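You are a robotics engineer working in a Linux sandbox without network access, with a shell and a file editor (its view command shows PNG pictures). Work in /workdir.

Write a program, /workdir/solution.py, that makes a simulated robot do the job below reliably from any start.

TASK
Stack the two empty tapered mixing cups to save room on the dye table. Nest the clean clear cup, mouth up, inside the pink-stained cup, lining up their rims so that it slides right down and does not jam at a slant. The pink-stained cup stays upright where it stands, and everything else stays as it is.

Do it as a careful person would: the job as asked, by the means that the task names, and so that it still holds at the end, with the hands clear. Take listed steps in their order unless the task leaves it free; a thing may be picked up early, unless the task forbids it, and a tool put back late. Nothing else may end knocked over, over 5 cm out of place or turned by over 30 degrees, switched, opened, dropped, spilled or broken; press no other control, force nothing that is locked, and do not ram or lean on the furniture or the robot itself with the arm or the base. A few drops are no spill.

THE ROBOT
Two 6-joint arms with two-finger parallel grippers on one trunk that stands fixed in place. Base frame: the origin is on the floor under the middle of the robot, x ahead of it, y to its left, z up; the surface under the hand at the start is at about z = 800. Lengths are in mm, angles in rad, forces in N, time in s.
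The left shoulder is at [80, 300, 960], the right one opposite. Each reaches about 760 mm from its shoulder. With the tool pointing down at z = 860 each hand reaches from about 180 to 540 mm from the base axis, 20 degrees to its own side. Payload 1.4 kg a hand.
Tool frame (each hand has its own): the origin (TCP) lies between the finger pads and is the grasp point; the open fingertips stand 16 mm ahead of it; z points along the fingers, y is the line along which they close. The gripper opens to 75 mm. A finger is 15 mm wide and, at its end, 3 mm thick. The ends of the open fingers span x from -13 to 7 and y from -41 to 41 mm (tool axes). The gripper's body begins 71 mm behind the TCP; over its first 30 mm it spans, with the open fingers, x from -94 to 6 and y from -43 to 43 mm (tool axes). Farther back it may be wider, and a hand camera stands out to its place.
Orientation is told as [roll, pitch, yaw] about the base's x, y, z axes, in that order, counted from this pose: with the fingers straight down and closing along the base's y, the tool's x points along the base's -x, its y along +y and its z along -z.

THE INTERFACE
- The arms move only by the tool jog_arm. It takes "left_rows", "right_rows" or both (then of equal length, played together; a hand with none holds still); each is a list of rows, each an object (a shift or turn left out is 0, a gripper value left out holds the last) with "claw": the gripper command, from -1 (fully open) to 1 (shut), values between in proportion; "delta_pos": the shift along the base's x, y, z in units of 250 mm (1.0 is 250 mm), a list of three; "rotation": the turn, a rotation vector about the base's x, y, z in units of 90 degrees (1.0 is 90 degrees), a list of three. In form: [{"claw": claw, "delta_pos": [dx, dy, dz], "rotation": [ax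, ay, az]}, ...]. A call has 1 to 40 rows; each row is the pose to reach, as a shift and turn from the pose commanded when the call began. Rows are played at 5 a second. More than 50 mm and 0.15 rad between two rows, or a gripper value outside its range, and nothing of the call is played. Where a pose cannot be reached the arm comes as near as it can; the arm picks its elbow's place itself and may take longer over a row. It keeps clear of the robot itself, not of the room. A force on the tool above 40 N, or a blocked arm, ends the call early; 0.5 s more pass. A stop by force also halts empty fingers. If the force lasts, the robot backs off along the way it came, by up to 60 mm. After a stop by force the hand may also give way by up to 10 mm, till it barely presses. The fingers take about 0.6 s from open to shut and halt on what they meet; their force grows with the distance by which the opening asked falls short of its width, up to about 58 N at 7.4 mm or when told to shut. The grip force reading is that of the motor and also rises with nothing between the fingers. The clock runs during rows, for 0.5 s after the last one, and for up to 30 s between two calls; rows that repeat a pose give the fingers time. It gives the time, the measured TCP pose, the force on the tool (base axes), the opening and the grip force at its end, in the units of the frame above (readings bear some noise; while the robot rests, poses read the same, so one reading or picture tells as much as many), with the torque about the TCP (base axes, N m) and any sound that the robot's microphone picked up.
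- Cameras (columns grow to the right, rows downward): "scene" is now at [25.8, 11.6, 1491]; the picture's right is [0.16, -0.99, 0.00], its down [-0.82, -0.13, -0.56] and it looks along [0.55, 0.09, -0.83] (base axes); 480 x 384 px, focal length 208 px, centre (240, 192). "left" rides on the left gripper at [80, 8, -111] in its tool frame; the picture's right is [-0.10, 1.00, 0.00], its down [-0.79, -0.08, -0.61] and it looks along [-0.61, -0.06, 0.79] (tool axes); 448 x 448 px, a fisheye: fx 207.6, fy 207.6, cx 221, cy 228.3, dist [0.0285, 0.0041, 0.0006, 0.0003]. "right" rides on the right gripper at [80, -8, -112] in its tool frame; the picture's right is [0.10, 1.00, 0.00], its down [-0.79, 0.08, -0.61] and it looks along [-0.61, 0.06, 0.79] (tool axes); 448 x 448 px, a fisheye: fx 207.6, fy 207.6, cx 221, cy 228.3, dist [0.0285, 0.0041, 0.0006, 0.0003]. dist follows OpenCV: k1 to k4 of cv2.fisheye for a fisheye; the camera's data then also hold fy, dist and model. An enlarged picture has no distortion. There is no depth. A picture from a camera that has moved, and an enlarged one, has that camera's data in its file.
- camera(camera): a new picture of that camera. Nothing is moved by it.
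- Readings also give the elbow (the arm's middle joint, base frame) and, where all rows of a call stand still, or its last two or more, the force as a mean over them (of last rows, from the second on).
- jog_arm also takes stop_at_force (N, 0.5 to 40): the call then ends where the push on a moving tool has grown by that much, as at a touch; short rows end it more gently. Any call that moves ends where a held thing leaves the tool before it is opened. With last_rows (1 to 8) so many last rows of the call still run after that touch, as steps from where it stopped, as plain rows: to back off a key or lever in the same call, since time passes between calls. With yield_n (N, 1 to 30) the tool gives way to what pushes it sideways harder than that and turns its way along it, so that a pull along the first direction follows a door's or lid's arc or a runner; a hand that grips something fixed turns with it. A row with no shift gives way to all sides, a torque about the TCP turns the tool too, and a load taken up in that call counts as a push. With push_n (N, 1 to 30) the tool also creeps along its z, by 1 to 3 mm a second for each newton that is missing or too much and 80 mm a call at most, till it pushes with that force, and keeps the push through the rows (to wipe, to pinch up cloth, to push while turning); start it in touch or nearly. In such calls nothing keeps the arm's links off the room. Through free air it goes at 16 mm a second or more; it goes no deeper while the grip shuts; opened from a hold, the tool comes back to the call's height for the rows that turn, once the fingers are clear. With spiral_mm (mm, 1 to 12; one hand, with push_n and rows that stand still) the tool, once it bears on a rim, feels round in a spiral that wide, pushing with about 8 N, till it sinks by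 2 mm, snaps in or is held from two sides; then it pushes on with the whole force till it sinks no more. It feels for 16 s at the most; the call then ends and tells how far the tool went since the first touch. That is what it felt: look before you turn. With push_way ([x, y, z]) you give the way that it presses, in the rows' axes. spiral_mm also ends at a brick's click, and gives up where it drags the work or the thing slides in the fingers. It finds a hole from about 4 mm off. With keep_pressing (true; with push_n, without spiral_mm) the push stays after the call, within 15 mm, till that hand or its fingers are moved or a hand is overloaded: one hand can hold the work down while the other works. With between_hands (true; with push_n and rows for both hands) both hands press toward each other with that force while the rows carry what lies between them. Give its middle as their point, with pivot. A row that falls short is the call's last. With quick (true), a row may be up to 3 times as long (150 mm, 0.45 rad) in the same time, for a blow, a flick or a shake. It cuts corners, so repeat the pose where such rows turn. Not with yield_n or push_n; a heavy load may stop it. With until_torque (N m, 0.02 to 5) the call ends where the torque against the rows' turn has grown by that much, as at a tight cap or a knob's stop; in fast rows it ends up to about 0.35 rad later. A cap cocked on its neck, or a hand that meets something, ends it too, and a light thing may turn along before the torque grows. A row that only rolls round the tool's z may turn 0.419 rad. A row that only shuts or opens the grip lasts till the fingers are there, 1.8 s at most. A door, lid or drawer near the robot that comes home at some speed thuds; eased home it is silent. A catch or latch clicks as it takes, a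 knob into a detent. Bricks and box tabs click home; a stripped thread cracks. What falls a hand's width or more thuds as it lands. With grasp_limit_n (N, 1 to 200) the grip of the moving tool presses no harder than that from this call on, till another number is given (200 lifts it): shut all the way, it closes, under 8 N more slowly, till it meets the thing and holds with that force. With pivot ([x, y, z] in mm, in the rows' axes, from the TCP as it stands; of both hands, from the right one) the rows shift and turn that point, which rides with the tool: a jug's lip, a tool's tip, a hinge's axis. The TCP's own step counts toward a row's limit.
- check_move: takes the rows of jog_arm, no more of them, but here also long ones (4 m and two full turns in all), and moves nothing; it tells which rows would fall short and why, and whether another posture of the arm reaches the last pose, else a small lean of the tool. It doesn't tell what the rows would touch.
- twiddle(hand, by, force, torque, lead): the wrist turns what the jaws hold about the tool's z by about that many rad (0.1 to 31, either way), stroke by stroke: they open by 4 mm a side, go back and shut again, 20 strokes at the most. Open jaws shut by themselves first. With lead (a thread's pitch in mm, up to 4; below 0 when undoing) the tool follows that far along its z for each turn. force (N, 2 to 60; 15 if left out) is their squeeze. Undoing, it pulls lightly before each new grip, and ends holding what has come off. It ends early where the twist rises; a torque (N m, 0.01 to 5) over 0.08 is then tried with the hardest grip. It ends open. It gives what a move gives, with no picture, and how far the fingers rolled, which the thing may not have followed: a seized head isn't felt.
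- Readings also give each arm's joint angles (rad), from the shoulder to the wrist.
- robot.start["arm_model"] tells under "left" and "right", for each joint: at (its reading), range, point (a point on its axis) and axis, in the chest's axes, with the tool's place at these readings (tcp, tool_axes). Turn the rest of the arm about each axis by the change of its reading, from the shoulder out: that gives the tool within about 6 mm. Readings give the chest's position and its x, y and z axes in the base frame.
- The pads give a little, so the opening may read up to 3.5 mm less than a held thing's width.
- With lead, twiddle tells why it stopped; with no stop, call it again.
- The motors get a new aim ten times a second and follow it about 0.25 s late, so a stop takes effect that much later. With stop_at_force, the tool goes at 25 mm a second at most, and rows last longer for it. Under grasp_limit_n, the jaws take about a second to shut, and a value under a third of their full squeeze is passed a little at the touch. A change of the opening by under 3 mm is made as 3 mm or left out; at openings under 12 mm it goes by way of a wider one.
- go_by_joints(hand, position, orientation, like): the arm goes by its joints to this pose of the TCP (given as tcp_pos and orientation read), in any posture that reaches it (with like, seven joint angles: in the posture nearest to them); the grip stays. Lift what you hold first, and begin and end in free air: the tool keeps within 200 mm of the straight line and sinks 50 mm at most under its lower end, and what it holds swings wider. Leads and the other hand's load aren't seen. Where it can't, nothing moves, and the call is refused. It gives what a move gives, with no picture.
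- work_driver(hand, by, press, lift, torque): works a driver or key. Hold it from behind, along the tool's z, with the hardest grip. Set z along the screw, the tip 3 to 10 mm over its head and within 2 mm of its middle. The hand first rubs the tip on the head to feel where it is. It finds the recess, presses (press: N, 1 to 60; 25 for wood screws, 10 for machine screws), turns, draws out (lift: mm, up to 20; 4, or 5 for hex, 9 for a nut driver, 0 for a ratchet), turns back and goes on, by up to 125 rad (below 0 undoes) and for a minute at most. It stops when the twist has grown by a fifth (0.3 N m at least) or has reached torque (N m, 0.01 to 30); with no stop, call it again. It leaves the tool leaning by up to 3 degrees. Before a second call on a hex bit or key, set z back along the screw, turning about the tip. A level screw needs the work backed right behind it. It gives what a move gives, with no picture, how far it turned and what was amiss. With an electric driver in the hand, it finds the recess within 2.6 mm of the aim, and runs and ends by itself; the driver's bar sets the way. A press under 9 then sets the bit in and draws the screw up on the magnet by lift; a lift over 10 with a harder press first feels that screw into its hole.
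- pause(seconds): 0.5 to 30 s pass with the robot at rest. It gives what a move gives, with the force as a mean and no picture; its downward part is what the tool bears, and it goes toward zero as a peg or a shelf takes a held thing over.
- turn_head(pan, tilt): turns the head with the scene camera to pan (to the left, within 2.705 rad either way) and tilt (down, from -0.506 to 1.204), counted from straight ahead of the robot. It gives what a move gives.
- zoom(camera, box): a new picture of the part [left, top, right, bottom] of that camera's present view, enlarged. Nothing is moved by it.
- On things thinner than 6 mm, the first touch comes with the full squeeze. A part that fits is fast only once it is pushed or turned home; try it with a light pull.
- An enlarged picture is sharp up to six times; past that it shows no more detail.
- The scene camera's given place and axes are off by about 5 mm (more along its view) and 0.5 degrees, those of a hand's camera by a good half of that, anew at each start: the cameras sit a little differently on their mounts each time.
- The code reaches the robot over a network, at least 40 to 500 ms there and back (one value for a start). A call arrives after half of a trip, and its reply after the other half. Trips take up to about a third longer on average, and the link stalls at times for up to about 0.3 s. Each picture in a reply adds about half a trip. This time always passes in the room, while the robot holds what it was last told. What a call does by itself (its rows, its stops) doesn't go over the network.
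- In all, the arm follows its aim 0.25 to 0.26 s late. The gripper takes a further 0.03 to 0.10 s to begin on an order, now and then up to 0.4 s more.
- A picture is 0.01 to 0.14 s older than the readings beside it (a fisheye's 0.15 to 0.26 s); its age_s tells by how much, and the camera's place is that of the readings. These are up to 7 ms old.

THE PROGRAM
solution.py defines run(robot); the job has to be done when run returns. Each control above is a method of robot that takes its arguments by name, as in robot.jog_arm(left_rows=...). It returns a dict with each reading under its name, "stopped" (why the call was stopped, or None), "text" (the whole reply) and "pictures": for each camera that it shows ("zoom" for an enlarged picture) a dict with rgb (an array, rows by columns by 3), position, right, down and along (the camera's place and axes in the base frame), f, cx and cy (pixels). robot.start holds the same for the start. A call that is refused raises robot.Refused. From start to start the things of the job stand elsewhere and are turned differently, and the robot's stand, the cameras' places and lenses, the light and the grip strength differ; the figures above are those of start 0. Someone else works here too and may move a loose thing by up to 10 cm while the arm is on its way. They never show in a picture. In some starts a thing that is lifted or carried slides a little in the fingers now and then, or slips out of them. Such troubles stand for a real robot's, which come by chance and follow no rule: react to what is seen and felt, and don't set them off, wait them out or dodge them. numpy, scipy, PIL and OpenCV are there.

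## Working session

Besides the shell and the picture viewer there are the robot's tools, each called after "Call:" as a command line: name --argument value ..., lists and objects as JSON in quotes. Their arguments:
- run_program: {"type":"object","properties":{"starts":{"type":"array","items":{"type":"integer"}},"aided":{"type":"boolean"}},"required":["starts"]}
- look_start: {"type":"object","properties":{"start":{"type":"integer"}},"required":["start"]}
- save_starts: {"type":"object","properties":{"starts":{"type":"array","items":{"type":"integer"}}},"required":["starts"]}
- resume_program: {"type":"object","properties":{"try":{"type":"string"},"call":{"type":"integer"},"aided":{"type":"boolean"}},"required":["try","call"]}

Start 0 reads:
t: 0.0
left_tcp_pos: [397.2, 302.0, 885.4]
left_orientation: [0.007, -0.002, -0.002]
left_force: [0.6, 0.1, -0.1]
left_moment: [0.01, 0.0, -0.03]
left_opening: 75.1
left_gripper_force: 0.0
left_joint angles: [-0.002, 0.464, 0.0, 1.628, 1.047, 1.578, -0.005]
left_elbow: [197.9, 300.0, 1195.9]
right_tcp_pos: [306.8, -300.9, 884.4]
right_orientation: [0.002, -0.005, 0.0]
right_force: [-0.2, 0.1, 0.2]
right_moment: [-0.01, 0.01, 0.04]
right_opening: 75.1
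right_gripper_force: 0.1
right_joint angles: [-0.003, 0.138, 0.0, 2.065, 0.932, 1.569, -0.003]
right_elbow: [115.8, -300.0, 1221.0]
chest position: [-0.1, 0.0, 960.1]
chest axes: [[1.0, 0.0, 0.0], [0.0, 1.0, 0.0], [0.0, 0.0, 1.0]]
head pan, tilt: [0.159, 0.983]
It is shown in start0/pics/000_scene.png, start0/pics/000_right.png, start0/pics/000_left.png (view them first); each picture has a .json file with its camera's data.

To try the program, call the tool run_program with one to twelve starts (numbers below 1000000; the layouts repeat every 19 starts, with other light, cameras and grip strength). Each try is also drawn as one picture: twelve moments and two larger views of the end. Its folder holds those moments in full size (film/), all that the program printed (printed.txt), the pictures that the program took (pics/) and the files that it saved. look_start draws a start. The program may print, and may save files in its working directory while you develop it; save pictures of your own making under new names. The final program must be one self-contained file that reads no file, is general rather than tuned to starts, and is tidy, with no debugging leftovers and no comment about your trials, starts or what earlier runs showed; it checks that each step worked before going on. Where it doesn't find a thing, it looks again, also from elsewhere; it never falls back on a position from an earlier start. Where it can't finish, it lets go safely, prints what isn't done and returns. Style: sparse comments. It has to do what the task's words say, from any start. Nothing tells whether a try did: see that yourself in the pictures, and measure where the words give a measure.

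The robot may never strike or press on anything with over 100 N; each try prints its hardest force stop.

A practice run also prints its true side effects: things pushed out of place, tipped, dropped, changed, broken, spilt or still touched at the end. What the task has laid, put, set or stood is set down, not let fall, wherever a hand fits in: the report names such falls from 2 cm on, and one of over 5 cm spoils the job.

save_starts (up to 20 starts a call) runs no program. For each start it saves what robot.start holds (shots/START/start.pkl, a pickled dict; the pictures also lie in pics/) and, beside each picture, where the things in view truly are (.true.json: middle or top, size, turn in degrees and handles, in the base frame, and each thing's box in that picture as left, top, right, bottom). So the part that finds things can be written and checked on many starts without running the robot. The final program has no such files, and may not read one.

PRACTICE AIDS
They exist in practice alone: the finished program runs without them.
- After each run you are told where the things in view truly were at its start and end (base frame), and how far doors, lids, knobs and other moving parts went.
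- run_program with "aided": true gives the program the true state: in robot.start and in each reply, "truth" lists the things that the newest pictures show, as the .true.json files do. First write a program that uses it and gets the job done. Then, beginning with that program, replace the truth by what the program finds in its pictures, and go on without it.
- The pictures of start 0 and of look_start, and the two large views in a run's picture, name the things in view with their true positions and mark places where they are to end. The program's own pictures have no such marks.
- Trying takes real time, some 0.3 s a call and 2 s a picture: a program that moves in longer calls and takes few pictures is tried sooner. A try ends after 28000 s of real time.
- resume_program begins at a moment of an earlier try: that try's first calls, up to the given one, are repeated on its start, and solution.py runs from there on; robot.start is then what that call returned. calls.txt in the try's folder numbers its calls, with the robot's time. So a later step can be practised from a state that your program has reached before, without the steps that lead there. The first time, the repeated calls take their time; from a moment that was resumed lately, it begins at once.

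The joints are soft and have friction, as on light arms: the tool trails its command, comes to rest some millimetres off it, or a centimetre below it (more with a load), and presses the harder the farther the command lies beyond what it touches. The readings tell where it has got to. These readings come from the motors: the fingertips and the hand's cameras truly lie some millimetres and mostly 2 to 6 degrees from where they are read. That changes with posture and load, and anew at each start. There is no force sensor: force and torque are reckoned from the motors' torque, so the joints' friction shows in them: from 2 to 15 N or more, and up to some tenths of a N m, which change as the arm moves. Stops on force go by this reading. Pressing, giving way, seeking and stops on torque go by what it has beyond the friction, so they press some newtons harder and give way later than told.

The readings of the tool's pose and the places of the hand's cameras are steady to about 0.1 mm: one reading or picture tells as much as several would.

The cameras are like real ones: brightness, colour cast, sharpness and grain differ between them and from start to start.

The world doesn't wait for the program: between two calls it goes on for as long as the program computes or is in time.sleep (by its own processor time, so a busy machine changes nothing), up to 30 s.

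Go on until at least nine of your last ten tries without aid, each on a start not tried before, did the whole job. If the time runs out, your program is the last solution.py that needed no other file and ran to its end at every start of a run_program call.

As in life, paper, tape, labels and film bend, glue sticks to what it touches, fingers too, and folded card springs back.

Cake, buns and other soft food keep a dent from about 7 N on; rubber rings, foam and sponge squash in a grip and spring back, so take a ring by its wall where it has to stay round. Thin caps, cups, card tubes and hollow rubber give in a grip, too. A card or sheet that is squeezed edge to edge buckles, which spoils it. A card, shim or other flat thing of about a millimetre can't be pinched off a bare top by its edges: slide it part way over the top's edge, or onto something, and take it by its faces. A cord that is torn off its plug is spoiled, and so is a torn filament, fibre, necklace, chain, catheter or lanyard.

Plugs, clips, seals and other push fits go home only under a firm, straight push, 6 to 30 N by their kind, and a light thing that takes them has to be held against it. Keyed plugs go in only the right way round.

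```bash
cd /workdir; ls -laR . | head -50; cat start0/pics/*.json; nproc; free -g; python3 -c "import numpy, scipy, cv2, PIL; print(numpy.__version__, scipy.__version__, cv2.__version__, PIL.__version__)"; python3 --version; pip list 2>/dev/null
```

```text
.:
total 16
drwxr-xr-x  4 agent agent 4096 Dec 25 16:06 .
drwxr-xr-x 22 root  root  4096 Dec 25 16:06 ..
drwxr-xr-x  2 agent agent 4096 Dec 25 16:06 pics
drwxr-xr-x  3 agent agent 4096 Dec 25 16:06 start0

./pics:
total 8
drwxr-xr-x 2 agent agent 4096 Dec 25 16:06 .
drwxr-xr-x 4 agent agent 4096 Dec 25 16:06 ..

./start0:
total 12
drwxr-xr-x 3 agent agent 4096 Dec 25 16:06 .
drwxr-xr-x 4 agent agent 4096 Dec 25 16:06 ..
drwxr-xr-x 2 agent agent 4096 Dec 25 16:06 pics

./start0/pics:
total 896
drwxr-xr-x 2 agent agent   4096 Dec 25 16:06 .
drwxr-xr-x 3 agent agent   4096 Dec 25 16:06 ..
-rw-r--r-- 1 agent agent    269 Jan  1  1970 000_left.json
-rw-r--r-- 1 agent agent 283599 Jan  1  1970 000_left.png
-rw-r--r-- 1 agent agent    271 Jan  1  1970 000_right.json
-rw-r--r-- 1 agent agent 308933 Jan  1  1970 000_right.png
-rw-r--r-- 1 agent agent    194 Jan  1  1970 000_scene.json
-rw-r--r-- 1 agent agent 298690 Jan  1  1970 000_scene.png
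{"position": [316.4, 309.8, 996.7], "right": [0.0997, 0.995, 0.006], "down": [0.7854, -0.0824, 0.6134], "along": [0.6109, -0.0564, -0.7897], "f": 207.6, "cx": 221.0, "cy": 228.3, "fy": 207.6, "dist": [0.0285, 0.0041, 0.0006, 0.0003], "model": "fisheye", "age_s": 0.204}{"position": [226.5, -308.8, 995.9], "right": [-0.0972, 0.9953, 0.0004], "down": [0.7839, 0.0763, 0.6162], "along": [0.6133, 0.0603, -0.7876], "f": 207.6, "cx": 221.0, "cy": 228.3, "fy": 207.6, "dist": [0.0285, 0.0041, 0.0006, 0.0003], "model": "fisheye", "age_s": 0.217}{"position": [25.8, 11.6, 1491.0], "right": [0.1589, -0.9873, 0.0], "down": [-0.8212, -0.1322, -0.5551], "along": [0.5481, 0.0882, -0.8318], "f": 208.0, "cx": 240.0, "cy": 192.0, "age_s": 0.048}2
               total        used        free      shared  buff/cache   available
Mem:               3           0           3           0           0           3
Swap:              0           0           0
2.3.5 1.16.1 4.12.0 12.3.0
Python 3.13.15
```

View /workdir/start0/pics/000_scene.png

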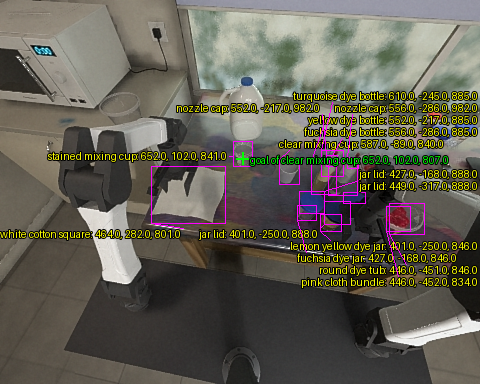

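View /workdir/start0/pics/000_left.png

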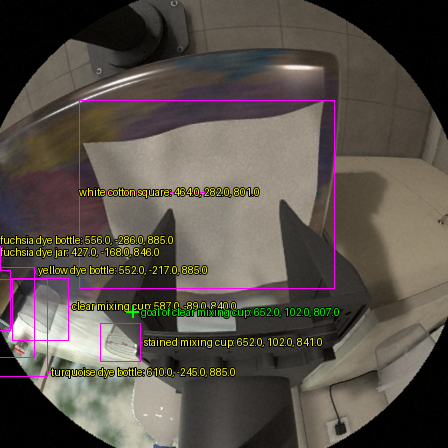

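View /workdir/start0/pics/000_right.png

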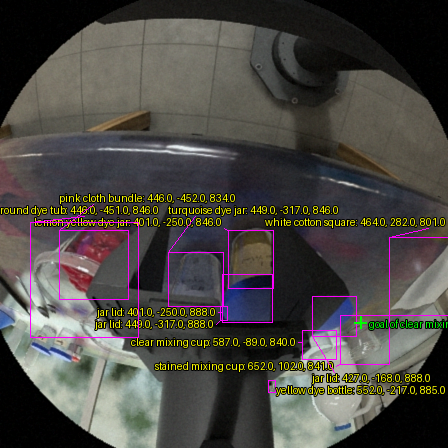

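Call:
save_starts --starts '[0,1,2,3,4,5,6,7,8,9,10,11,12,13,14,15,16,17,18]'

```text
shots/0: start.pkl, pics/000_scene.true.json, pics/000_right.true.json, pics/000_left.true.json
shots/1: start.pkl, pics/000_scene.true.json, pics/000_right.true.json, pics/000_left.true.json
shots/2: start.pkl, pics/000_scene.true.json, pics/000_right.true.json, pics/000_left.true.json
start 3: the simulator could not run this start; take another
start 4: the simulator could not run this start; take another
shots/5: start.pkl, pics/000_scene.true.json, pics/000_right.true.json, pics/000_left.true.json
shots/6: start.pkl, pics/000_scene.true.json, pics/000_right.true.json, pics/000_left.true.json
shots/7: start.pkl, pics/000_scene.true.json, pics/000_right.true.json, pics/000_left.true.json
start 8: the simulator could not run this start; take another
shots/9: start.pkl, pics/000_scene.true.json, pics/000_right.true.json, pics/000_left.true.json
shots/10: start.pkl, pics/000_scene.true.json, pics/000_right.true.json, pics/000_left.true.json
shots/11: start.pkl, pics/000_scene.true.json, pics/000_right.true.json, pics/000_left.true.json
shots/12: start.pkl, pics/000_scene.true.json, pics/000_right.true.json, pics/000_left.true.json
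start 13: the simulator could not run this start; take another
shots/14: start.pkl, pics/000_scene.true.json, pics/000_right.true.json, pics/000_left.true.json
shots/15: start.pkl, pics/000_scene.true.json, pics/000_right.true.json, pics/000_left.true.json
start 16: the simulator could not run this start; take another
shots/17: start.pkl, pics/000_scene.true.json, pics/000_right.true.json, pics/000_left.true.json
shots/18: start.pkl, pics/000_scene.true.json, pics/000_right.true.json, pics/000_left.true.json
```

```bash
cd /workdir; ls shots/0 shots/0/pics; cat shots/0/pics/000_scene.true.json; python3 -c "
import pickle
d=pickle.load(open('shots/0/start.pkl','rb'))
for k,v in d.items():
    if k=='pictures':
        for c,p in v.items(): print(c,{a:(b.shape if a=='rgb' else b) for a,b in p.items()})
    else: print(k,repr(v))
"
```

```text
shots/0:
pics
start.pkl

shots/0/pics:
000_left.json
000_left.png
000_left.true.json
000_right.json
000_right.png
000_right.true.json
000_scene.json
000_scene.png
000_scene.true.json
{"time_s": 0.0, "things": [{"name": "clear mixing cup", "centre": [587.0, -89.0, 840.0], "size": [74.0, 74.0, 80.0], "yaw": -42.0, "tilt": 0, "foot_top_z": [800.0, 880.0], "box": [279, 159, 299, 184]}, {"name": "stained mixing cup", "centre": [652.0, 102.0, 841.0], "size": [81.0, 79.0, 83.0], "yaw": 152.0, "tilt": 0, "foot_top_z": [800.0, 883.0], "box": [233, 141, 252, 166]}, {"name": "jar lid", "centre": [401.0, -250.0, 888.0], "size": [81.0, 80.0, 14.0], "yaw": -90.0, "tilt": 0, "foot_top_z": [881.0, 895.0], "box": [324, 201, 350, 224]}, {"name": "white cotton square", "centre": [464.0, 282.0, 801.0], "corners": [[581.0, 169.0, 801.0], [574.0, 406.0, 802.0], [330.0, 403.0, 802.0], [338.0, 166.0, 801.0]], "top_z": 805.0, "own_corners": [[330.0, 403.0,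 802.0], [338.0, 166.0, 801.0], [581.0, 169.0, 801.0], [574.0, 406.0, 802.0]], "lies_open": 1.0, "box": [151, 166, 225, 223]}, {"name": "lemon yellow dye jar", "centre": [401.0, -250.0, 846.0], "size": [74.0, 73.0, 92.0], "yaw": -90.0, "tilt": 0, "foot_top_z": [800.0, 892.0], "box": [320, 214, 341, 231]}, {"name": "jar lid", "centre": [449.0, -317.0, 888.0], "size": [81.0, 80.0, 14.0], "yaw": -90.0, "tilt": 0, "foot_top_z": [881.0, 895.0], "box": [343, 192, 365, 203]}, {"name": "turquoise dye jar", "centre": [449.0, -317.0, 846.0], "size": [74.0, 73.0, 92.0], "yaw": -90.0, "tilt": 0, "foot_top_z": [800.0, 892.0]}, {"name": "jar lid", "centre": [427.0, -168.0, 888.0], "size": [81.0, 80.0, 14.0], "yaw": -90.0, "tilt": 0, "foot_top_z": [881.0, 895.0], "box": [299, 191, 324, 213]}, {"name": "fuchsia dye jar", "centre": [427.0, -168.0, 846.0], "size": [74.0, 73.0, 92.0], "yaw": -90.0, "tilt": 0, "foot_top_z": [800.0, 892.0], "box": [297, 205, 316, 220]}, {"name": "round dye tub", "centre": [446.0, -451.0, 846.0], "size": [147.0, 147.0, 92.0], "yaw": -80.0, "tilt": 0, "foot_top_z": [800.0, 892.0], "box": [389, 203, 424, 234]}, {"name": "pink cloth bundle", "centre": [446.0, -452.0, 834.0], "corners": [[501.0, -474.0, 850.0], [463.0, -393.0, 841.0], [389.0, -442.0, 832.0], [450.0, -510.0, 840.0]], "top_z": 863.0, "box": [386, 206, 410, 231]}, {"name": "fuchsia dye bottle", "centre": [556.0, -286.0, 885.0], "size": [49.0, 49.0, 170.0], "yaw": -90.0, "tilt": 0, "foot_top_z": [800.0, 970.0], "box": [328, 162, 357, 195]}, {"name": "yellow dye bottle", "centre": [552.0, -217.0, 885.0], "size": [49.0, 49.0, 170.0], "yaw": -90.0, "tilt": 0, "foot_top_z": [800.0, 970.0], "box": [311, 161, 336, 194]}, {"name": "nozzle cap", "centre": [556.0, -286.0, 982.0], "size": [32.0, 32.0, 47.0], "yaw":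 -90.0, "tilt": 0, "foot_top_z": [958.0, 1005.0], "box": [347, 157, 358, 168]}, {"name": "nozzle cap", "centre": [552.0, -217.0, 982.0], "size": [32.0, 32.0, 47.0], "yaw": -90.0, "tilt": 0, "foot_top_z": [958.0, 1005.0], "box": [326, 155, 337, 166]}, {"name": "turquoise dye bottle", "centre": [610.0, -245.0, 885.0], "size": [49.0, 49.0, 170.0], "yaw": -90.0, "tilt": 0, "foot_top_z": [800.0, 970.0], "box": [321, 150, 343, 176]}]}stopped None
text 't: 0.0\nleft_tcp_pos: [397.2, 302.0, 885.4]\nleft_orientation: [0.007, -0.002, -0.002]\nleft_force: [0.6, 0.1, -0.1]\nleft_moment: [0.01, 0.0, -0.03]\nleft_opening: 75.1\nleft_gripper_force: 0.0\nleft_joint angles: [-0.002, 0.464, 0.0, 1.628, 1.047, 1.578, -0.005]\nleft_elbow: [197.9, 300.0, 1195.9]\nright_tcp_pos: [306.8, -300.9, 884.4]\nright_orientation: [0.002, -0.005, 0.0]\nright_force: [-0.2, 0.1, 0.2]\nright_moment: [-0.01, 0.01, 0.04]\nright_opening: 75.1\nright_gripper_force: 0.1\nright_joint angles: [-0.003, 0.138, 0.0, 2.065, 0.932, 1.569, -0.003]\nright_elbow: [115.8, -300.0, 1221.0]\nchest position: [-0.1, 0.0, 960.1]\nchest axes: [[1.0, 0.0, 0.0], [0.0, 1.0, 0.0], [0.0, 0.0, 1.0]]\nhead pan, tilt: [0.159, 0.983]'
t 0.0
left_tcp_pos [397.2, 302.0, 885.4]
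left_orientation [0.007, -0.002, -0.002]
left_force [0.6, 0.1, -0.1]
left_moment [0.01, 0.0, -0.03]
left_opening 75.1
left_gripper_force 0.0
left_joint angles [-0.002, 0.464, 0.0, 1.628, 1.047, 1.578, -0.005]
left_elbow [197.9, 300.0, 1195.9]
right_tcp_pos [306.8, -300.9, 884.4]
right_orientation [0.002, -0.005, 0.0]
right_force [-0.2, 0.1, 0.2]
right_moment [-0.01, 0.01, 0.04]
right_opening 75.1
right_gripper_force 0.1
right_joint angles [-0.003, 0.138, 0.0, 2.065, 0.932, 1.569, -0.003]
right_elbow [115.8, -300.0, 1221.0]
chest position [-0.1, 0.0, 960.1]
chest axes [[1.0, 0.0, 0.0], [0.0, 1.0, 0.0], [0.0, 0.0, 1.0]]
head pan, tilt [0.159, 0.983]
scene {'position': array([  25.8,   11.6, 1491. ]), 'right': array([ 0.1589, -0.9873,  0.    ]), 'down': array([-0.8212, -0.1322, -0.5551]), 'along': array([ 0.5481,  0.0882, -0.8318]), 'f': 208.0, 'cx': 240.0, 'cy': 192.0, 'age_s': 0.048, 'rgb': (384, 480, 3)}
right {'position': array([ 226.5, -308.8,  995.9]), 'right': array([-9.720e-02,  9.953e-01,  4.000e-04]), 'down': array([0.7839, 0.0763, 0.6162]), 'along': array([ 0.6133,  0.0603, -0.7876]), 'f': 207.6, 'cx': 221.0, 'cy': 228.3, 'fy': 207.6, 'dist': array([0.0285, 0.0041, 0.0006, 0.0003]), 'model': 'fisheye', 'age_s': 0.217, 'rgb': (448, 448, 3)}
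left {'position': array([316.4, 309.8, 996.7]), 'right': array([0.0997, 0.995 , 0.006 ]), 'down': array([ 0.7854, -0.0824,  0.6134]), 'along': array([ 0.6109, -0.0564, -0.7897]), 'f': 207.6, 'cx': 221.0, 'cy': 228.3, 'fy': 207.6, 'dist': array([0.0285, 0.0041, 0.0006, 0.0003]), 'model': 'fisheye', 'age_s': 0.204, 'rgb': (448, 448, 3)}
arm_model {'left': {'at': [-0.00209, 0.46461, 0.0, 1.62787, 1.04685, 1.57708, -0.00436], 'range': [[-2.58309, 3.01942], [-1.53589, 2.05949], [0.0, 0.0], [0.03491, 3.05433], [-1.53589, 1.53589], [0.03491, 3.10669], [-2.05949, 2.05949]], 'point': [[60.0, 300.0, -40.9], [80.0, 300.0, 0.0], [80.0, 300.0, 0.0], [198.3, 300.3, 236.0], [440.6, 300.8, 166.0], [480.3, 300.9, 92.1], [440.9, 301.0, 56.7]], 'axis': [[0.0, 0.0, -1.0], [-0.0022, 1.0, 0.0], [0.0, 0.0, 0.0], [-0.0022, 1.0, 0.0], [-0.0022, 1.0, 0.0], [1.0, 0.0022, 0.0023], [-0.0023, -0.0062, 1.0]], 'slides': [False, False, False, False, False, False, False], 'tcp': [397.2, 302.0, -74.4], 'tool_axes': [[-1.0, 0.0023, -0.0023], [0.0023, 1.0, 0.0062], [0.0023, 0.0062, -1.0]]}, 'right': {'at': [-0.00436, 0.13823, 0.0, 2.06542, 0.93201, 1.5694, -0.00401], 'range': [[-2.58309, 3.01942], [-1.53589, 2.05949], [0.0, 0.0], [0.03491, 3.05433], [-1.53589, 1.53589], [0.03491, 3.10669], [-2.05949, 2.05949]], 'point': [[60.0, -300.0, -40.9], [80.0, -300.1, 0.0], [80.0, -300.1, 0.0], [116.4, -300.2, 261.5], [349.4, -301.2, 164.9], [389.3, -301.4, 91.2], [350.1, -301.2, 55.6]], 'axis': [[0.0, 0.0, 1.0], [0.0043, 1.0, 0.0], [0.0, 0.0, 0.0], [0.0043, 1.0, 0.0], [0.0043, 1.0, 0.0], [-1.0, 0.0043, -0.0058], [0.0058, 0.0014, -1.0]], 'slides': [False, False, False, False, False, False, False], 'tcp': [306.8, -301.0, -75.6], 'tool_axes': [[-1.0, 0.0003, -0.0058], [0.0003, 1.0, 0.0014], [0.0058, 0.0014, -1.0]]}}
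```

```bash
cd /workdir; python3 -c "
import pickle,glob,json,cv2,numpy as np
ss=sorted(int(s.split('/')[1]) for s in glob.glob('shots/*/start.pkl'))
ims=[]
for s in ss:
    d=pickle.load(open(f'shots/{s}/start.pkl','rb'))
    im=d['pictures']['scene']['rgb'][:,:,::-1].copy()
    cv2.putText(im,str(s),(5,375),0,0.8,(0,255,255),2)
    ims.append(im)
while len(ims)%4: ims.append(np.zeros_like(ims[0]))
cv2.imwrite('/tmp/m1.png',np.vstack([np.hstack(ims[i:i+4]) for i in range(0,8,4)]))
cv2.imwrite('/tmp/m2.png',np.vstack([np.hstack(ims[i:i+4]) for i in range(8,16,4)]))
"
```

```text
(no output)
```

View /tmp/m1.png

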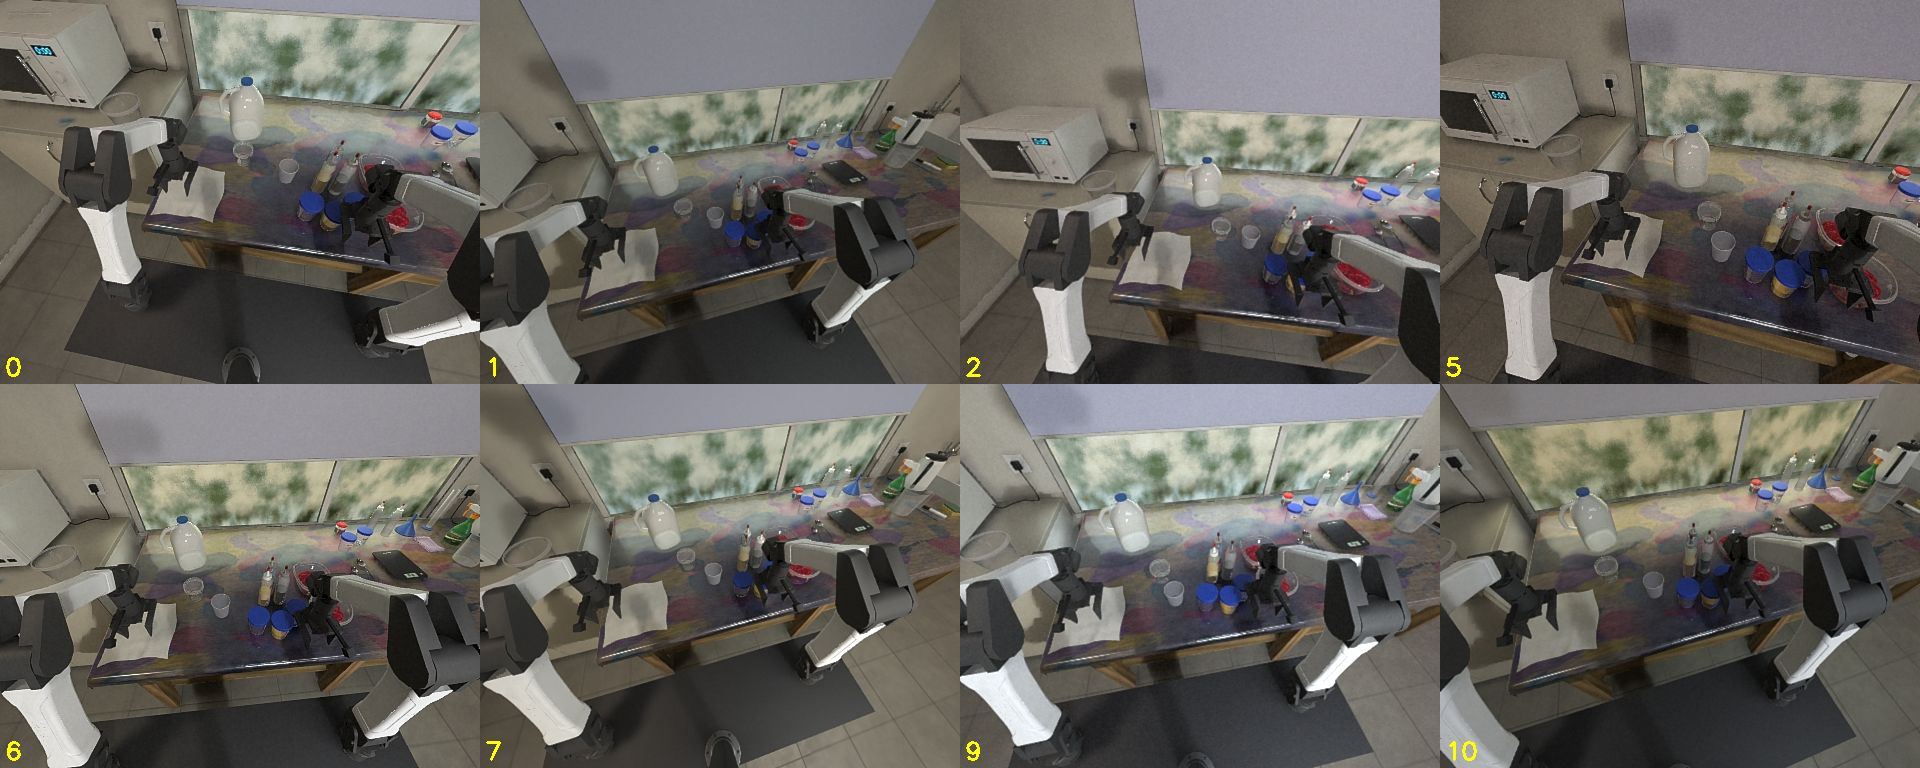

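View /tmp/m2.png

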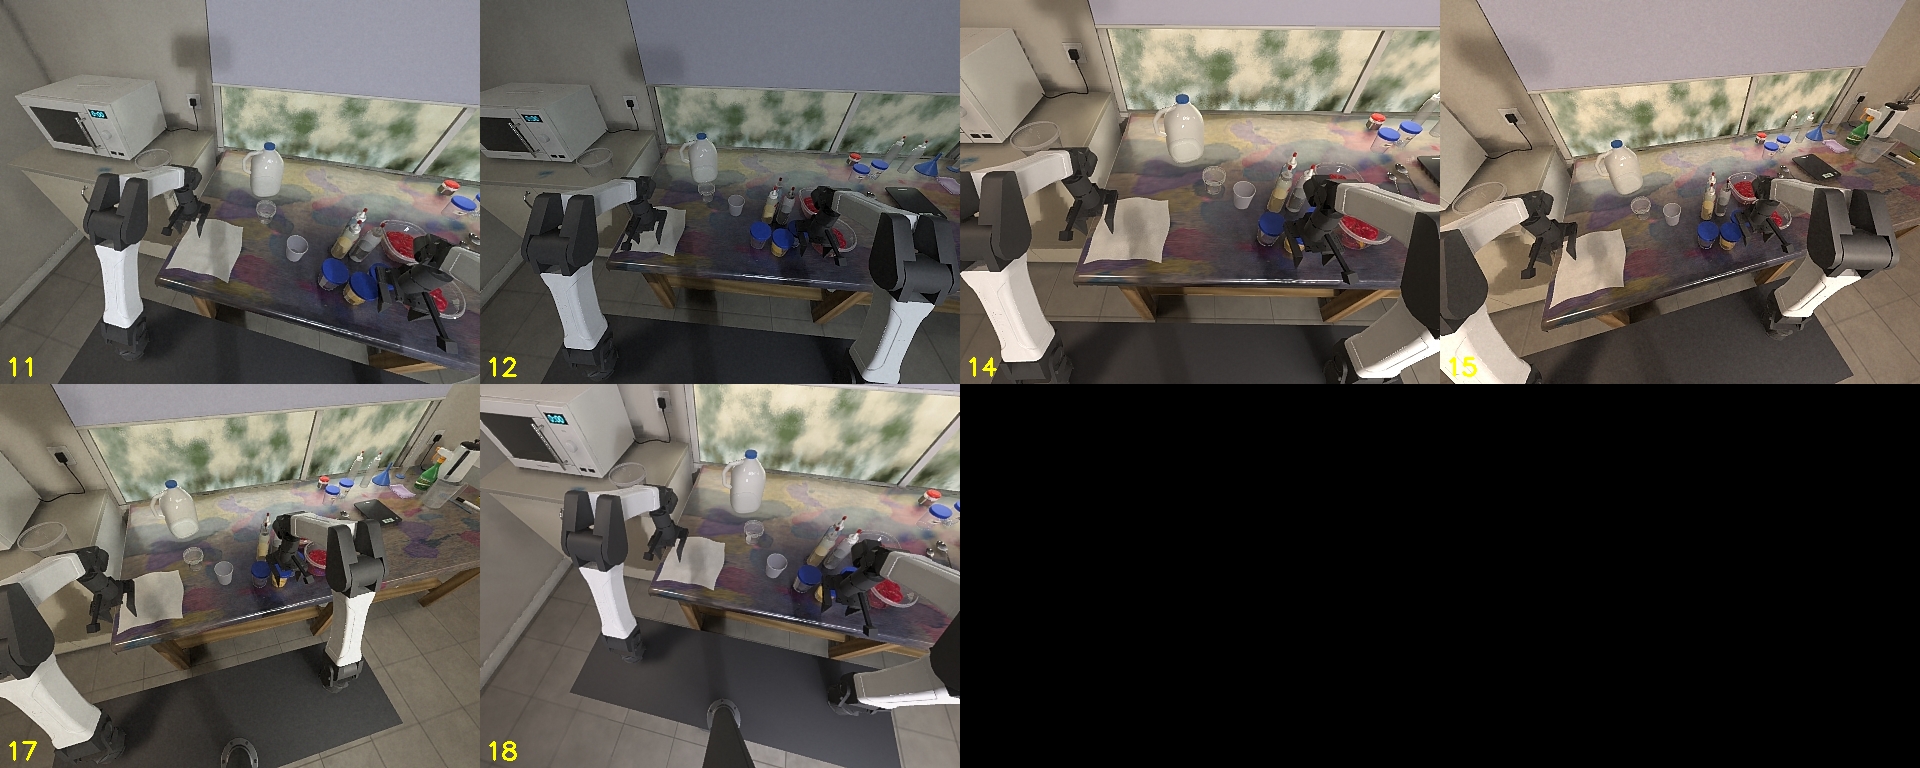

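```bash
cd /workdir; cat > /tmp/lay.py <<'E'
import pickle,glob,json,numpy as np
ss=sorted(int(s.split('/')[1]) for s in glob.glob('shots/*/start.pkl'))
for s in ss:
    d=pickle.load(open(f'shots/{s}/start.pkl','rb'))
    T={}
    for c in ['scene','left','right']:
        for t in json.load(open(f'shots/{s}/pics/000_{c}.true.json'))['things']:
            T[(t['name'],tuple(t['centre']))]=t
    print(s,'L',d['left_tcp_pos'],'R',d['right_tcp_pos'],d['head pan, tilt'],d['pictures']['scene']['position'],d['pictures']['scene']['f'], d['chest position'])
    for k,t in T.items():
        if 'cup' in k[0]: print('    ',t['name'],t['centre'],t['size'],t['foot_top_z'],t['yaw'])
    print('      others:',[(t['name'][:14],*[int(v) for v in t['centre'][:2]]) for k,t in T.items() if 'cup' not in k[0] and 'lid' not in k[0] and 'cap' not in k[0]])
E
python3 /tmp/lay.py
```

```text
0 L [397.2, 302.0, 885.4] R [306.8, -300.9, 884.4] [0.159, 0.983] [  25.8   11.6 1491. ] 208.0 [-0.1, 0.0, 960.1]
     clear mixing cup [587.0, -89.0, 840.0] [74.0, 74.0, 80.0] [800.0, 880.0] -42.0
     stained mixing cup [652.0, 102.0, 841.0] [81.0, 79.0, 83.0] [800.0, 883.0] 152.0
      others: [('white cotton s', 464, 282), ('lemon yellow d', 401, -250), ('turquoise dye ', 449, -317), ('fuchsia dye ja', 427, -168), ('round dye tub', 446, -451), ('pink cloth bun', 446, -452), ('fuchsia dye bo', 556, -286), ('yellow dye bot', 552, -217), ('turquoise dye ', 610, -245)]
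1 L [398.5, 296.7, 885.4] R [306.1, -300.1, 884.1] [-0.236, 0.777] [  36.   -19.7 1507.3] 179.4 [0.1, 0.1, 960.1]
     clear mixing cup [535.0, -111.0, 840.0] [74.0, 74.0, 80.0] [800.0, 880.0] -117.0
     stained mixing cup [617.0, 25.0, 841.0] [81.0, 79.0, 83.0] [800.0, 883.0] -145.0
      others: [('white cotton s', 464, 282), ('lemon yellow d', 401, -250), ('turquoise dye ', 449, -317), ('fuchsia dye ja', 427, -168), ('round dye tub', 446, -451), ('pink cloth bun', 446, -452), ('fuchsia dye bo', 556, -286), ('yellow dye bot', 552, -217), ('turquoise dye ', 610, -245)]
2 L [397.7, 301.9, 885.8] R [308.2, -300.3, 884.9] [0.124, 0.684] [  41.7   10.8 1515.3] 188.7 [-0.1, -0.1, 959.8]
     clear mixing cup [570.0, -144.0, 840.0] [74.0, 74.0, 80.0] [800.0, 880.0] -173.0
     stained mixing cup [598.0, -18.0, 841.0] [81.0, 79.0, 83.0] [800.0, 883.0] -92.0
      others: [('lemon yellow d', 401, -300), ('white cotton s', 464, 232), ('fuchsia dye ja', 427, -218), ('turquoise dye ', 449, -367), ('yellow dye bot', 552, -267), ('round dye tub', 446, -501), ('pink cloth bun', 446, -502), ('fuchsia dye bo', 556, -336), ('turquoise dye ', 610, -295)]
5 L [397.7, 301.1, 885.4] R [398.2, -303.3, 884.2] [0.227, 0.745] [  37.5   19.3 1509.9] 244.2 [0.0, 0.2, 959.9]
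     clear mixing cup [526.0, -10.0, 840.0] [74.0, 74.0, 80.0] [800.0, 880.0] -26.0
     stained mixing cup [648.0, 51.0, 841.0] [81.0, 79.0, 83.0] [800.0, 883.0] 53.0
      others: [('turquoise dye ', 499, -267), ('lemon yellow d', 451, -200), ('round dye tub', 496, -401), ('white cotton s', 514, 332), ('pink cloth bun', 496, -402), ('fuchsia dye ja', 477, -118), ('fuchsia dye bo', 606, -236), ('yellow dye bot', 602, -167), ('red nozzle tip', 602, -167)]
6 L [396.3, 301.0, 884.6] R [307.0, -297.9, 884.6] [-0.093, 0.798] [  36.9   -7.7 1505.5] 194.7 [-0.1, -0.1, 960.0]
     clear mixing cup [515.0, 19.0, 840.0] [74.0, 74.0, 80.0] [800.0, 880.0] -5.0
     stained mixing cup [611.0, 133.0, 841.0] [81.0, 79.0, 83.0] [800.0, 883.0] -29.0
      others: [('white cotton s', 464, 332), ('lemon yellow d', 401, -200), ('turquoise dye ', 449, -267), ('round dye tub', 446, -401), ('pink cloth bun', 446, -402), ('fuchsia dye ja', 427, -118), ('fuchsia dye bo', 556, -236), ('yellow dye bot', 552, -167), ('red nozzle tip', 552, -167)]
7 L [398.2, 300.6, 884.8] R [304.4, -299.5, 883.7] [-0.264, 0.93] [  27.3  -19.7 1494.9] 180.9 [-0.0, 0.1, 960.2]
     clear mixing cup [519.0, -117.0, 840.0] [74.0, 74.0, 80.0] [800.0, 880.0] -91.0
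     stained mixing cup [638.0, -15.0, 841.0] [81.0, 79.0, 83.0] [800.0, 883.0] 47.0
      others: [('lemon yellow d', 401, -300), ('white cotton s', 464, 232), ('fuchsia dye ja', 427, -218), ('turquoise dye ', 449, -367), ('round dye tub', 446, -501), ('yellow dye bot', 552, -267), ('pink cloth bun', 446, -502), ('fuchsia dye bo', 556, -336), ('turquoise dye ', 610, -295)]
9 L [397.3, 300.5, 885.0] R [307.4, -302.3, 884.5] [-0.175, 0.897] [  33.3  -13.9 1494.2] 201.3 [-0.0, 0.0, 960.0]
     clear mixing cup [470.0, 1.0, 840.0] [74.0, 74.0, 80.0] [800.0, 880.0] 71.0
     stained mixing cup [593.0, 48.0, 841.0] [81.0, 79.0, 83.0] [800.0, 883.0] -81.0
      others: [('white cotton s', 464, 332), ('lemon yellow d', 401, -200), ('turquoise dye ', 449, -267), ('round dye tub', 446, -401), ('pink cloth bun', 446, -402), ('fuchsia dye ja', 427, -118), ('fuchsia dye bo', 556, -236), ('yellow dye bot', 552, -167), ('red nozzle tip', 552, -167)]
10 L [398.6, 299.3, 885.7] R [306.4, -299.8, 884.3] [-0.29, 0.901] [  28.5  -22.2 1497.2] 212.4 [0.0, -0.0, 960.0]
     clear mixing cup [500.0, -62.0, 840.0] [74.0, 74.0, 80.0] [800.0, 880.0] 172.0
     stained mixing cup [622.0, 96.0, 841.0] [81.0, 79.0, 83.0] [800.0, 883.0] -72.0
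      others: [('white cotton s', 464, 282), ('lemon yellow d', 401, -250), ('turquoise dye ', 449, -317), ('fuchsia dye ja', 427, -168), ('round dye tub', 446, -451), ('pink cloth bun', 446, -452), ('fuchsia dye bo', 556, -286), ('yellow dye bot', 552, -217), ('red nozzle tip', 552, -217)]
11 L [398.4, 297.3, 885.3] R [293.7, -375.9, 884.6] [0.246, 0.78] [  35.5   20.5 1507. ] 195.1 [0.1, -0.0, 959.9]
     clear mixing cup [452.0, -99.0, 840.0] [74.0, 74.0, 80.0] [800.0, 880.0] -11.0
     stained mixing cup [599.0, 36.0, 841.0] [81.0, 79.0, 83.0] [800.0, 883.0] 73.0
      others: [('lemon yellow d', 351, -300), ('white cotton s', 414, 232), ('turquoise dye ', 399, -367), ('round dye tub', 396, -501), ('pink cloth bun', 396, -502), ('fuchsia dye ja', 377, -218), ('fuchsia dye bo', 506, -336), ('yellow dye bot', 502, -267), ('red nozzle tip', 502, -267)]
12 L [396.3, 301.1, 885.4] R [397.5, -299.8, 884.3] [0.08, 0.764] [  38.6    6.8 1508.4] 191.0 [-0.2, 0.1, 960.1]
     clear mixing cup [640.0, -21.0, 840.0] [74.0, 74.0, 80.0] [800.0, 880.0] 90.0
     stained mixing cup [717.0, 127.0, 841.0] [81.0, 79.0, 83.0] [800.0, 883.0] -98.0
      others: [('turquoise dye ', 499, -267), ('lemon yellow d', 451, -200), ('white cotton s', 514, 332), ('round dye tub', 496, -401), ('pink cloth bun', 496, -402), ('fuchsia dye ja', 477, -118), ('fuchsia dye bo', 606, -236), ('yellow dye bot', 602, -167), ('red nozzle tip', 602, -167)]
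14 L [397.8, 300.9, 884.4] R [306.5, -300.0, 884.3] [0.014, 0.869] [3.3500e+01 1.1000e+00 1.4997e+03] 239.5 [0.2, -0.1, 959.8]
     clear mixing cup [571.0, -151.0, 840.0] [74.0, 74.0, 80.0] [800.0, 880.0] -109.0
     stained mixing cup [640.0, -49.0, 841.0] [81.0, 79.0, 83.0] [800.0, 883.0] -86.0
      others: [('lemon yellow d', 401, -300), ('white cotton s', 464, 232), ('fuchsia dye ja', 427, -218), ('turquoise dye ', 449, -367), ('yellow dye bot', 552, -267), ('round dye tub', 446, -501), ('pink cloth bun', 446, -502), ('fuchsia dye bo', 556, -336), ('red nozzle tip', 556, -336), ('turquoise dye ', 610, -295)]
15 L [397.3, 299.3, 885.3] R [293.0, -375.6, 884.1] [-0.255, 0.813] [  33.8  -20.8 1504.3] 183.5 [-0.0, -0.2, 959.9]
     clear mixing cup [516.0, -110.0, 840.0] [74.0, 74.0, 80.0] [800.0, 880.0] 162.0
     stained mixing cup [581.0, 15.0, 841.0] [81.0, 79.0, 83.0] [800.0, 883.0] -160.0
      others: [('lemon yellow d', 351, -300), ('white cotton s', 414, 232), ('turquoise dye ', 399, -367), ('round dye tub', 396, -501), ('pink cloth bun', 396, -502), ('fuchsia dye ja', 377, -218), ('fuchsia dye bo', 506, -336), ('yellow dye bot', 502, -267), ('red nozzle tip', 502, -267)]
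17 L [397.3, 297.5, 887.2] R [397.1, -300.2, 888.3] [-0.239, 0.935] [  27.4  -17.9 1494.6] 195.7 [-0.0, 0.2, 960.1]
     clear mixing cup [525.0, -76.0, 840.0] [74.0, 74.0, 80.0] [800.0, 880.0] 136.0
     stained mixing cup [632.0, 37.0, 841.0] [81.0, 79.0, 83.0] [800.0, 883.0] 104.0
      others: [('lemon yellow d', 458, -299), ('fuchsia dye ja', 477, -218), ('turquoise dye ', 499, -367), ('white cotton s', 514, 232), ('yellow dye bot', 602, -267), ('fuchsia dye bo', 606, -336), ('round dye tub', 496, -501), ('pink cloth bun', 496, -502), ('turquoise dye ', 660, -295)]
18 L [397.6, 300.6, 884.4] R [305.6, -299.7, 884.0] [0.204, 1.047] [  21.    13.9 1486.5] 191.0 [-0.0, 0.1, 960.2]
     clear mixing cup [468.0, -103.0, 840.0] [74.0, 74.0, 80.0] [800.0, 880.0] 130.0
     stained mixing cup [624.0, 3.0, 841.0] [81.0, 79.0, 83.0] [800.0, 883.0] 56.0
      others: [('lemon yellow d', 401, -300), ('white cotton s', 464, 232), ('fuchsia dye ja', 427, -218), ('turquoise dye ', 449, -367), ('yellow dye bot', 552, -267), ('round dye tub', 446, -501), ('pink cloth bun', 446, -502), ('fuchsia dye bo', 556, -336), ('turquoise dye ', 610, -295)]
```

```bash
cd /workdir; mkdir -p dev; cat > solution.py <<'E'
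import numpy as np
def run(robot):
    s = robot.start
    print(type(s['truth']), str(s['truth'])[:300])
    p = s['pictures']['scene']
    T = s['truth']
    things = T['things'] if isinstance(T, dict) and 'things' in T else T
    for t in things:
        if 'cup' in t['name']:
            print(t)
            d = np.array(t['centre']) - p['position']
            u = p['cx'] + p['f']*d@p['right']/(d@p['along']); v = p['cy'] + p['f']*d@p['down']/(d@p['along'])
            r = robot.zoom(camera='scene', box=[u-40, v-32, u+40, v+32])
            print({k: (v.shape if k == 'rgb' else v) for k, v in r['pictures']['zoom'].items()})
            print(r['text'], r.keys())
    r = robot.jog_arm(left_rows=[{'delta_pos':[0,0,0.1*i]} for i in range(1,5)])
    print(r['text'], r.keys(), r['pictures'].keys())
    r = robot.check_move(left_rows=[{'delta_pos':[1,-1,0], 'rotation':[0,-0.6,0]}])
    print(r)
    r = robot.zoom(camera='left', box=[112,112,336,336])
    print({k: (v.shape if k == 'rgb' else v) for k, v in r['pictures']['zoom'].items()})
    r = robot.turn_head(pan=0.0, tilt=0.85)
    print(r['text'], r.keys(), r['pictures'].keys())
E
```

```text
(no output)
```

Call:
run_program --starts '[0]' --aided true

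```text
start 0: the program ran to its end; ended at 4 s after 6 calls; force stops 0; side effects: none; picture: runs/002_start0/film.png
truly, at the start (base frame, mm): clear mixing cup middle [587.0, -89.0, 840.0], turned -42.0 degrees; stained mixing cup middle [652.0, 102.0, 841.0], turned 152.0 degrees; jar lid middle [401.0, -250.0, 888.0], turned -90.0 degrees; white cotton square middle [464.0, 282.0, 801.0], its own corners [[330.0, 403.0, 802.0], [338.0, 166.0, 801.0], [581.0, 169.0, 801.0], [574.0, 406.0, 802.0]], 100% lying open; lemon yellow dye jar middle [401.0, -250.0, 846.0], turned -90.0 degrees; jar lid middle [449.0, -317.0, 888.0], turned -90.0 degrees; turquoise dye jar middle [449.0, -317.0, 846.0], turned -90.0 degrees; jar lid middle [427.0, -168.0, 888.0], turned -90.0 degrees; fuchsia dye jar middle [427.0, -168.0, 846.0], turned -90.0 degrees; round dye tub middle [446.0, -451.0, 846.0], turned -80.0 degrees; pink cloth bundle middle [446.0, -452.0, 834.0]; fuchsia dye bottle middle [556.0, -286.0, 885.0], turned -90.0 degrees; yellow dye bottle middle [552.0, -217.0, 885.0], turned -90.0 degrees; nozzle cap middle [556.0, -286.0, 982.0], turned -90.0 degrees; nozzle cap middle [552.0, -217.0, 982.0], turned -90.0 degrees; turquoise dye bottle middle [610.0, -245.0, 885.0], turned -90.0 degrees
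truly, at the end (base frame, mm): clear mixing cup middle [587.0, -89.0, 840.0], turned -42.0 degrees; stained mixing cup middle [652.0, 102.0, 841.0], turned 152.0 degrees; jar lid middle [401.0, -250.0, 888.0], turned -90.0 degrees; lemon yellow dye jar middle [401.0, -250.0, 846.0], turned -90.0 degrees; jar lid middle [449.0, -317.0, 888.0], turned -90.0 degrees; turquoise dye jar middle [449.0, -317.0, 846.0], turned -90.0 degrees; jar lid middle [427.0, -168.0, 888.0], turned -90.0 degrees; fuchsia dye jar middle [427.0, -168.0, 846.0], turned -90.0 degrees; white cotton square middle [464.0, 282.0, 801.0], its own corners [[330.0, 403.0, 802.0], [338.0, 166.0, 801.0], [581.0, 169.0, 801.0], [574.0, 406.0, 802.0]], 100% lying open; round dye tub middle [446.0, -451.0, 846.0], turned -80.0 degrees; pink cloth bundle middle [446.0, -452.0, 834.0]; fuchsia dye bottle middle [556.0, -286.0, 885.0], turned -90.0 degrees; yellow dye bottle middle [552.0, -217.0, 885.0], turned -90.0 degrees; nozzle cap middle [556.0, -286.0, 982.0], turned -90.0 degrees; nozzle cap middle [552.0, -217.0, 982.0], turned -90.0 degrees; turquoise dye bottle middle [610.0, -245.0, 885.0], turned -90.0 degrees
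406.0, 802.0]], 'lies_open': 1.0}, {'name': 'round dye tub', 'centre': [446.0, -451.0, 846.0], 'size': [147.0, 147.0, 92.0], 'yaw': -80.0, 'tilt': 0, 'foot_top_z': [800.0, 892.0]}, {'name': 'pink cloth bundle', 'centre': [446.0, -452.0, 834.0], 'corners': [[501.0, -474.0, 850.0], [463.0, -393.0, 841.0], [389.0, -442.0, 832.0], [450.0, -510.0, 840.0]], 'top_z': 863.0}, {'name': 'fuchsia dye bottle', 'centre': [556.0, -286.0, 885.0], 'size': [49.0, 49.0, 170.0], 'yaw': -90.0, 'tilt': 0, 'foot_top_z': [800.0, 970.0]}, {'name': 'yellow dye bottle', 'centre': [552.0, -217.0, 885.0], 'size': [49.0, 49.0, 170.0], 'yaw': -90.0, 'tilt': 0, 'foot_top_z': [800.0, 970.0]}, {'name': 'nozzle cap', 'centre': [556.0, -286.0, 982.0], 'size': [32.0, 32.0, 47.0], 'yaw': -90.0, 'tilt': 0, 'foot_top_z': [958.0, 1005.0]}, {'name': 'nozzle cap', 'centre': [552.0, -217.0, 982.0], 'size': [32.0, 32.0, 47.0], 'yaw': -90.0, 'tilt': 0, 'foot_top_z': [958.0, 1005.0]}, {'name': 'turquoise dye bottle', 'centre': [610.0, -245.0, 885.0], 'size': [49.0, 49.0, 170.0], 'yaw': -90.0, 'tilt': 0, 'foot_top_z': [800.0, 970.0]}], 'pictures': {}}
{'position': array([ 315.3,  309.7, 1095.8]), 'right': array([0.1   , 0.995 , 0.0044]), 'down': array([ 0.7957, -0.0826,  0.6001]), 'along': array([ 0.5974, -0.0565, -0.7999]), 'f': 337.1, 'cx': 216.5, 'cy': 234.3, 'age_s': 0.206, 'rgb': (448, 448, 3)}
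t: 3.5
left_tcp_pos: [394.3, 301.7, 983.6]
left_orientation: [0.007, 0.014, -0.002]
left_force: [-0.4, 0.3, -1.3]
left_moment: [-0.02, -0.05, -0.01]
left_opening: 75.1
left_gripper_force: 0.1
left_joint angles: [-0.002, 0.431, 0.0, 1.286, 1.436, 1.578, -0.003]
left_elbow: [190.1, 300.1, 1199.9]
right_tcp_pos: [306.8, -301.0, 884.4]
right_orientation: [0.002, -0.005, 0.0]
right_force: [0.4, -0.2, 0.0]
right_moment: [0.01, 0.03, 0.03]
right_opening: 75.1
right_gripper_force: 0.0
right_joint angles: [-0.005, 0.138, 0.0, 2.065, 0.932, 1.569, -0.003]
right_elbow: [115.8, -300.0, 1221.0]
chest position: [-0.1, 0.0, 960.1]
chest axes: [[1.0, 0.0, 0.0], [0.0, 1.0, 0.0], [0.0, 0.0, 1.0]]
head pan, tilt: [0.002, 0.852] dict_keys(['stopped', 'text', 't', 'left_tcp_pos', 'left_orientation', 'left_force', 'left_moment', 'left_opening', 'left_gripper_force', 'left_joint angles', 'left_elbow', 'right_tcp_pos', 'right_orientation', 'right_force', 'right_moment', 'right_opening', 'right_gripper_force', 'right_joint angles', 'right_elbow', 'chest position', 'chest axes', 'head pan, tilt', 'truth', 'pictures']) dict_keys([])
```

```bash
cd /workdir; ls -R runs/002_start0 | head -40; cat runs/002_start0/calls.txt; cut -c1-420 runs/002_start0/printed.txt | grep -v '^right_\|^chest' | head -60
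```

```text
runs/002_start0:
calls.txt
film
film.png
pics
printed.txt
solution.py

runs/002_start0/film:
00_0s.png
01_0s.png
02_0s.png
03_0s.png
04_0s.png
05_0s.png
06_4s.png
07_4s.png
08_4s.png
09_4s.png
10_4s.png
11_4s.png

runs/002_start0/pics:
000_left.json
000_left.png
000_right.json
000_right.png
000_scene.json
000_scene.png
001_zoom.json
001_zoom.png
002_zoom.json
002_zoom.png
005_zoom.json
005_zoom.png
1 0.1 s zoom
2 0.3 s zoom
3 1.8 s jog_arm
4 2.0 s check_move
5 2.1 s zoom
6 3.5 s turn_head
<class 'list'> [{'name': 'clear mixing cup', 'centre': [587.0, -89.0, 840.0], 'size': [74.0, 74.0, 80.0], 'yaw': -42.0, 'tilt': 0, 'foot_top_z': [800.0, 880.0]}, {'name': 'stained mixing cup', 'centre': [652.0, 102.0, 841.0], 'size': [81.0, 79.0, 83.0], 'yaw': 152.0, 'tilt': 0, 'foot_top_z': [800.0, 883.0]}, {'nam
{'name': 'clear mixing cup', 'centre': [587.0, -89.0, 840.0], 'size': [74.0, 74.0, 80.0], 'yaw': -42.0, 'tilt': 0, 'foot_top_z': [800.0, 880.0]}
{'position': array([  25.8,   11.6, 1491. ]), 'right': array([ 0.1589, -0.9873,  0.    ]), 'down': array([-0.8212, -0.1322, -0.5551]), 'along': array([ 0.5481,  0.0882, -0.8318]), 'f': 1248.2, 'cx': -40.2, 'cy': 319.8, 'age_s': 0.027, 'rgb': (384, 480, 3)}
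6.00 times; it has an f, cx and cy of its own dict_keys(['stopped', 'text', '6.00 times; it has an f, cx and cy of its own', 'truth', 'pictures'])
{'name': 'stained mixing cup', 'centre': [652.0, 102.0, 841.0], 'size': [81.0, 79.0, 83.0], 'yaw': 152.0, 'tilt': 0, 'foot_top_z': [800.0, 883.0]}
{'position': array([  25.8,   11.6, 1491. ]), 'right': array([ 0.1589, -0.9873,  0.    ]), 'down': array([-0.8212, -0.1322, -0.5551]), 'along': array([ 0.5481,  0.0882, -0.8318]), 'f': 1248.2, 'cx': 225.6, 'cy': 423.6, 'age_s': 0.037, 'rgb': (384, 480, 3)}
6.00 times; it has an f, cx and cy of its own dict_keys(['stopped', 'text', '6.00 times; it has an f, cx and cy of its own', 'truth', 'pictures'])
t: 1.8
left_tcp_pos: [394.1, 301.8, 983.5]
left_orientation: [0.007, 0.014, -0.004]
left_force: [-1.4, -0.3, -2.6]
left_moment: [0.01, -0.08, -0.02]
left_opening: 75.1
left_gripper_force: 0.0
left_joint angles: [-0.002, 0.431, 0.0, 1.286, 1.438, 1.578, -0.005]
left_elbow: [190.1, 300.1, 1199.9]
left joints allow a turn about the tool's z of: [2.094, -2.094]
head pan, tilt: [0.159, 0.983] dict_keys(['stopped', 'text', 't', 'left_tcp_pos', 'left_orientation', 'left_force', 'left_moment', 'left_opening', 'left_gripper_force', 'left_joint angles', 'left_elbow', 'right_tcp_pos', 'right_orientation', 'right_force', 'right_moment', 'right_opening', 'right_gripper_force', 'right_joint angles', 'right_elbow', "left joints allow a turn about the tool's z of", 'chest position', 'c
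{'stopped': None, 'text': 'every row is in reach', 'every row is in reach': '', 'truth': [{'name': 'clear mixing cup', 'centre': [587.0, -89.0, 840.0], 'size': [74.0, 74.0, 80.0], 'yaw': -42.0, 'tilt': 0, 'foot_top_z': [800.0, 880.0]}, {'name': 'stained mixing cup', 'centre': [652.0, 102.0, 841.0], 'size': [81.0, 79.0, 83.0], 'yaw': 152.0, 'tilt': 0, 'foot_top_z': [800.0, 883.0]}, {'name': 'jar lid', 'centre': [401.0
{'position': array([ 315.3,  309.7, 1095.8]), 'right': array([0.1   , 0.995 , 0.0044]), 'down': array([ 0.7957, -0.0826,  0.6001]), 'along': array([ 0.5974, -0.0565, -0.7999]), 'f': 337.1, 'cx': 216.5, 'cy': 234.3, 'age_s': 0.206, 'rgb': (448, 448, 3)}
t: 3.5
left_tcp_pos: [394.3, 301.7, 983.6]
left_orientation: [0.007, 0.014, -0.002]
left_force: [-0.4, 0.3, -1.3]
left_moment: [-0.02, -0.05, -0.01]
left_opening: 75.1
left_gripper_force: 0.1
left_joint angles: [-0.002, 0.431, 0.0, 1.286, 1.436, 1.578, -0.003]
left_elbow: [190.1, 300.1, 1199.9]
head pan, tilt: [0.002, 0.852] dict_keys(['stopped', 'text', 't', 'left_tcp_pos', 'left_orientation', 'left_force', 'left_moment', 'left_opening', 'left_gripper_force', 'left_joint angles', 'left_elbow', 'right_tcp_pos', 'right_orientation', 'right_force', 'right_moment', 'right_opening', 'right_gripper_force', 'right_joint angles', 'right_elbow', 'chest position', 'chest axes', 'head pan, tilt', 'truth', 'pictures']
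```

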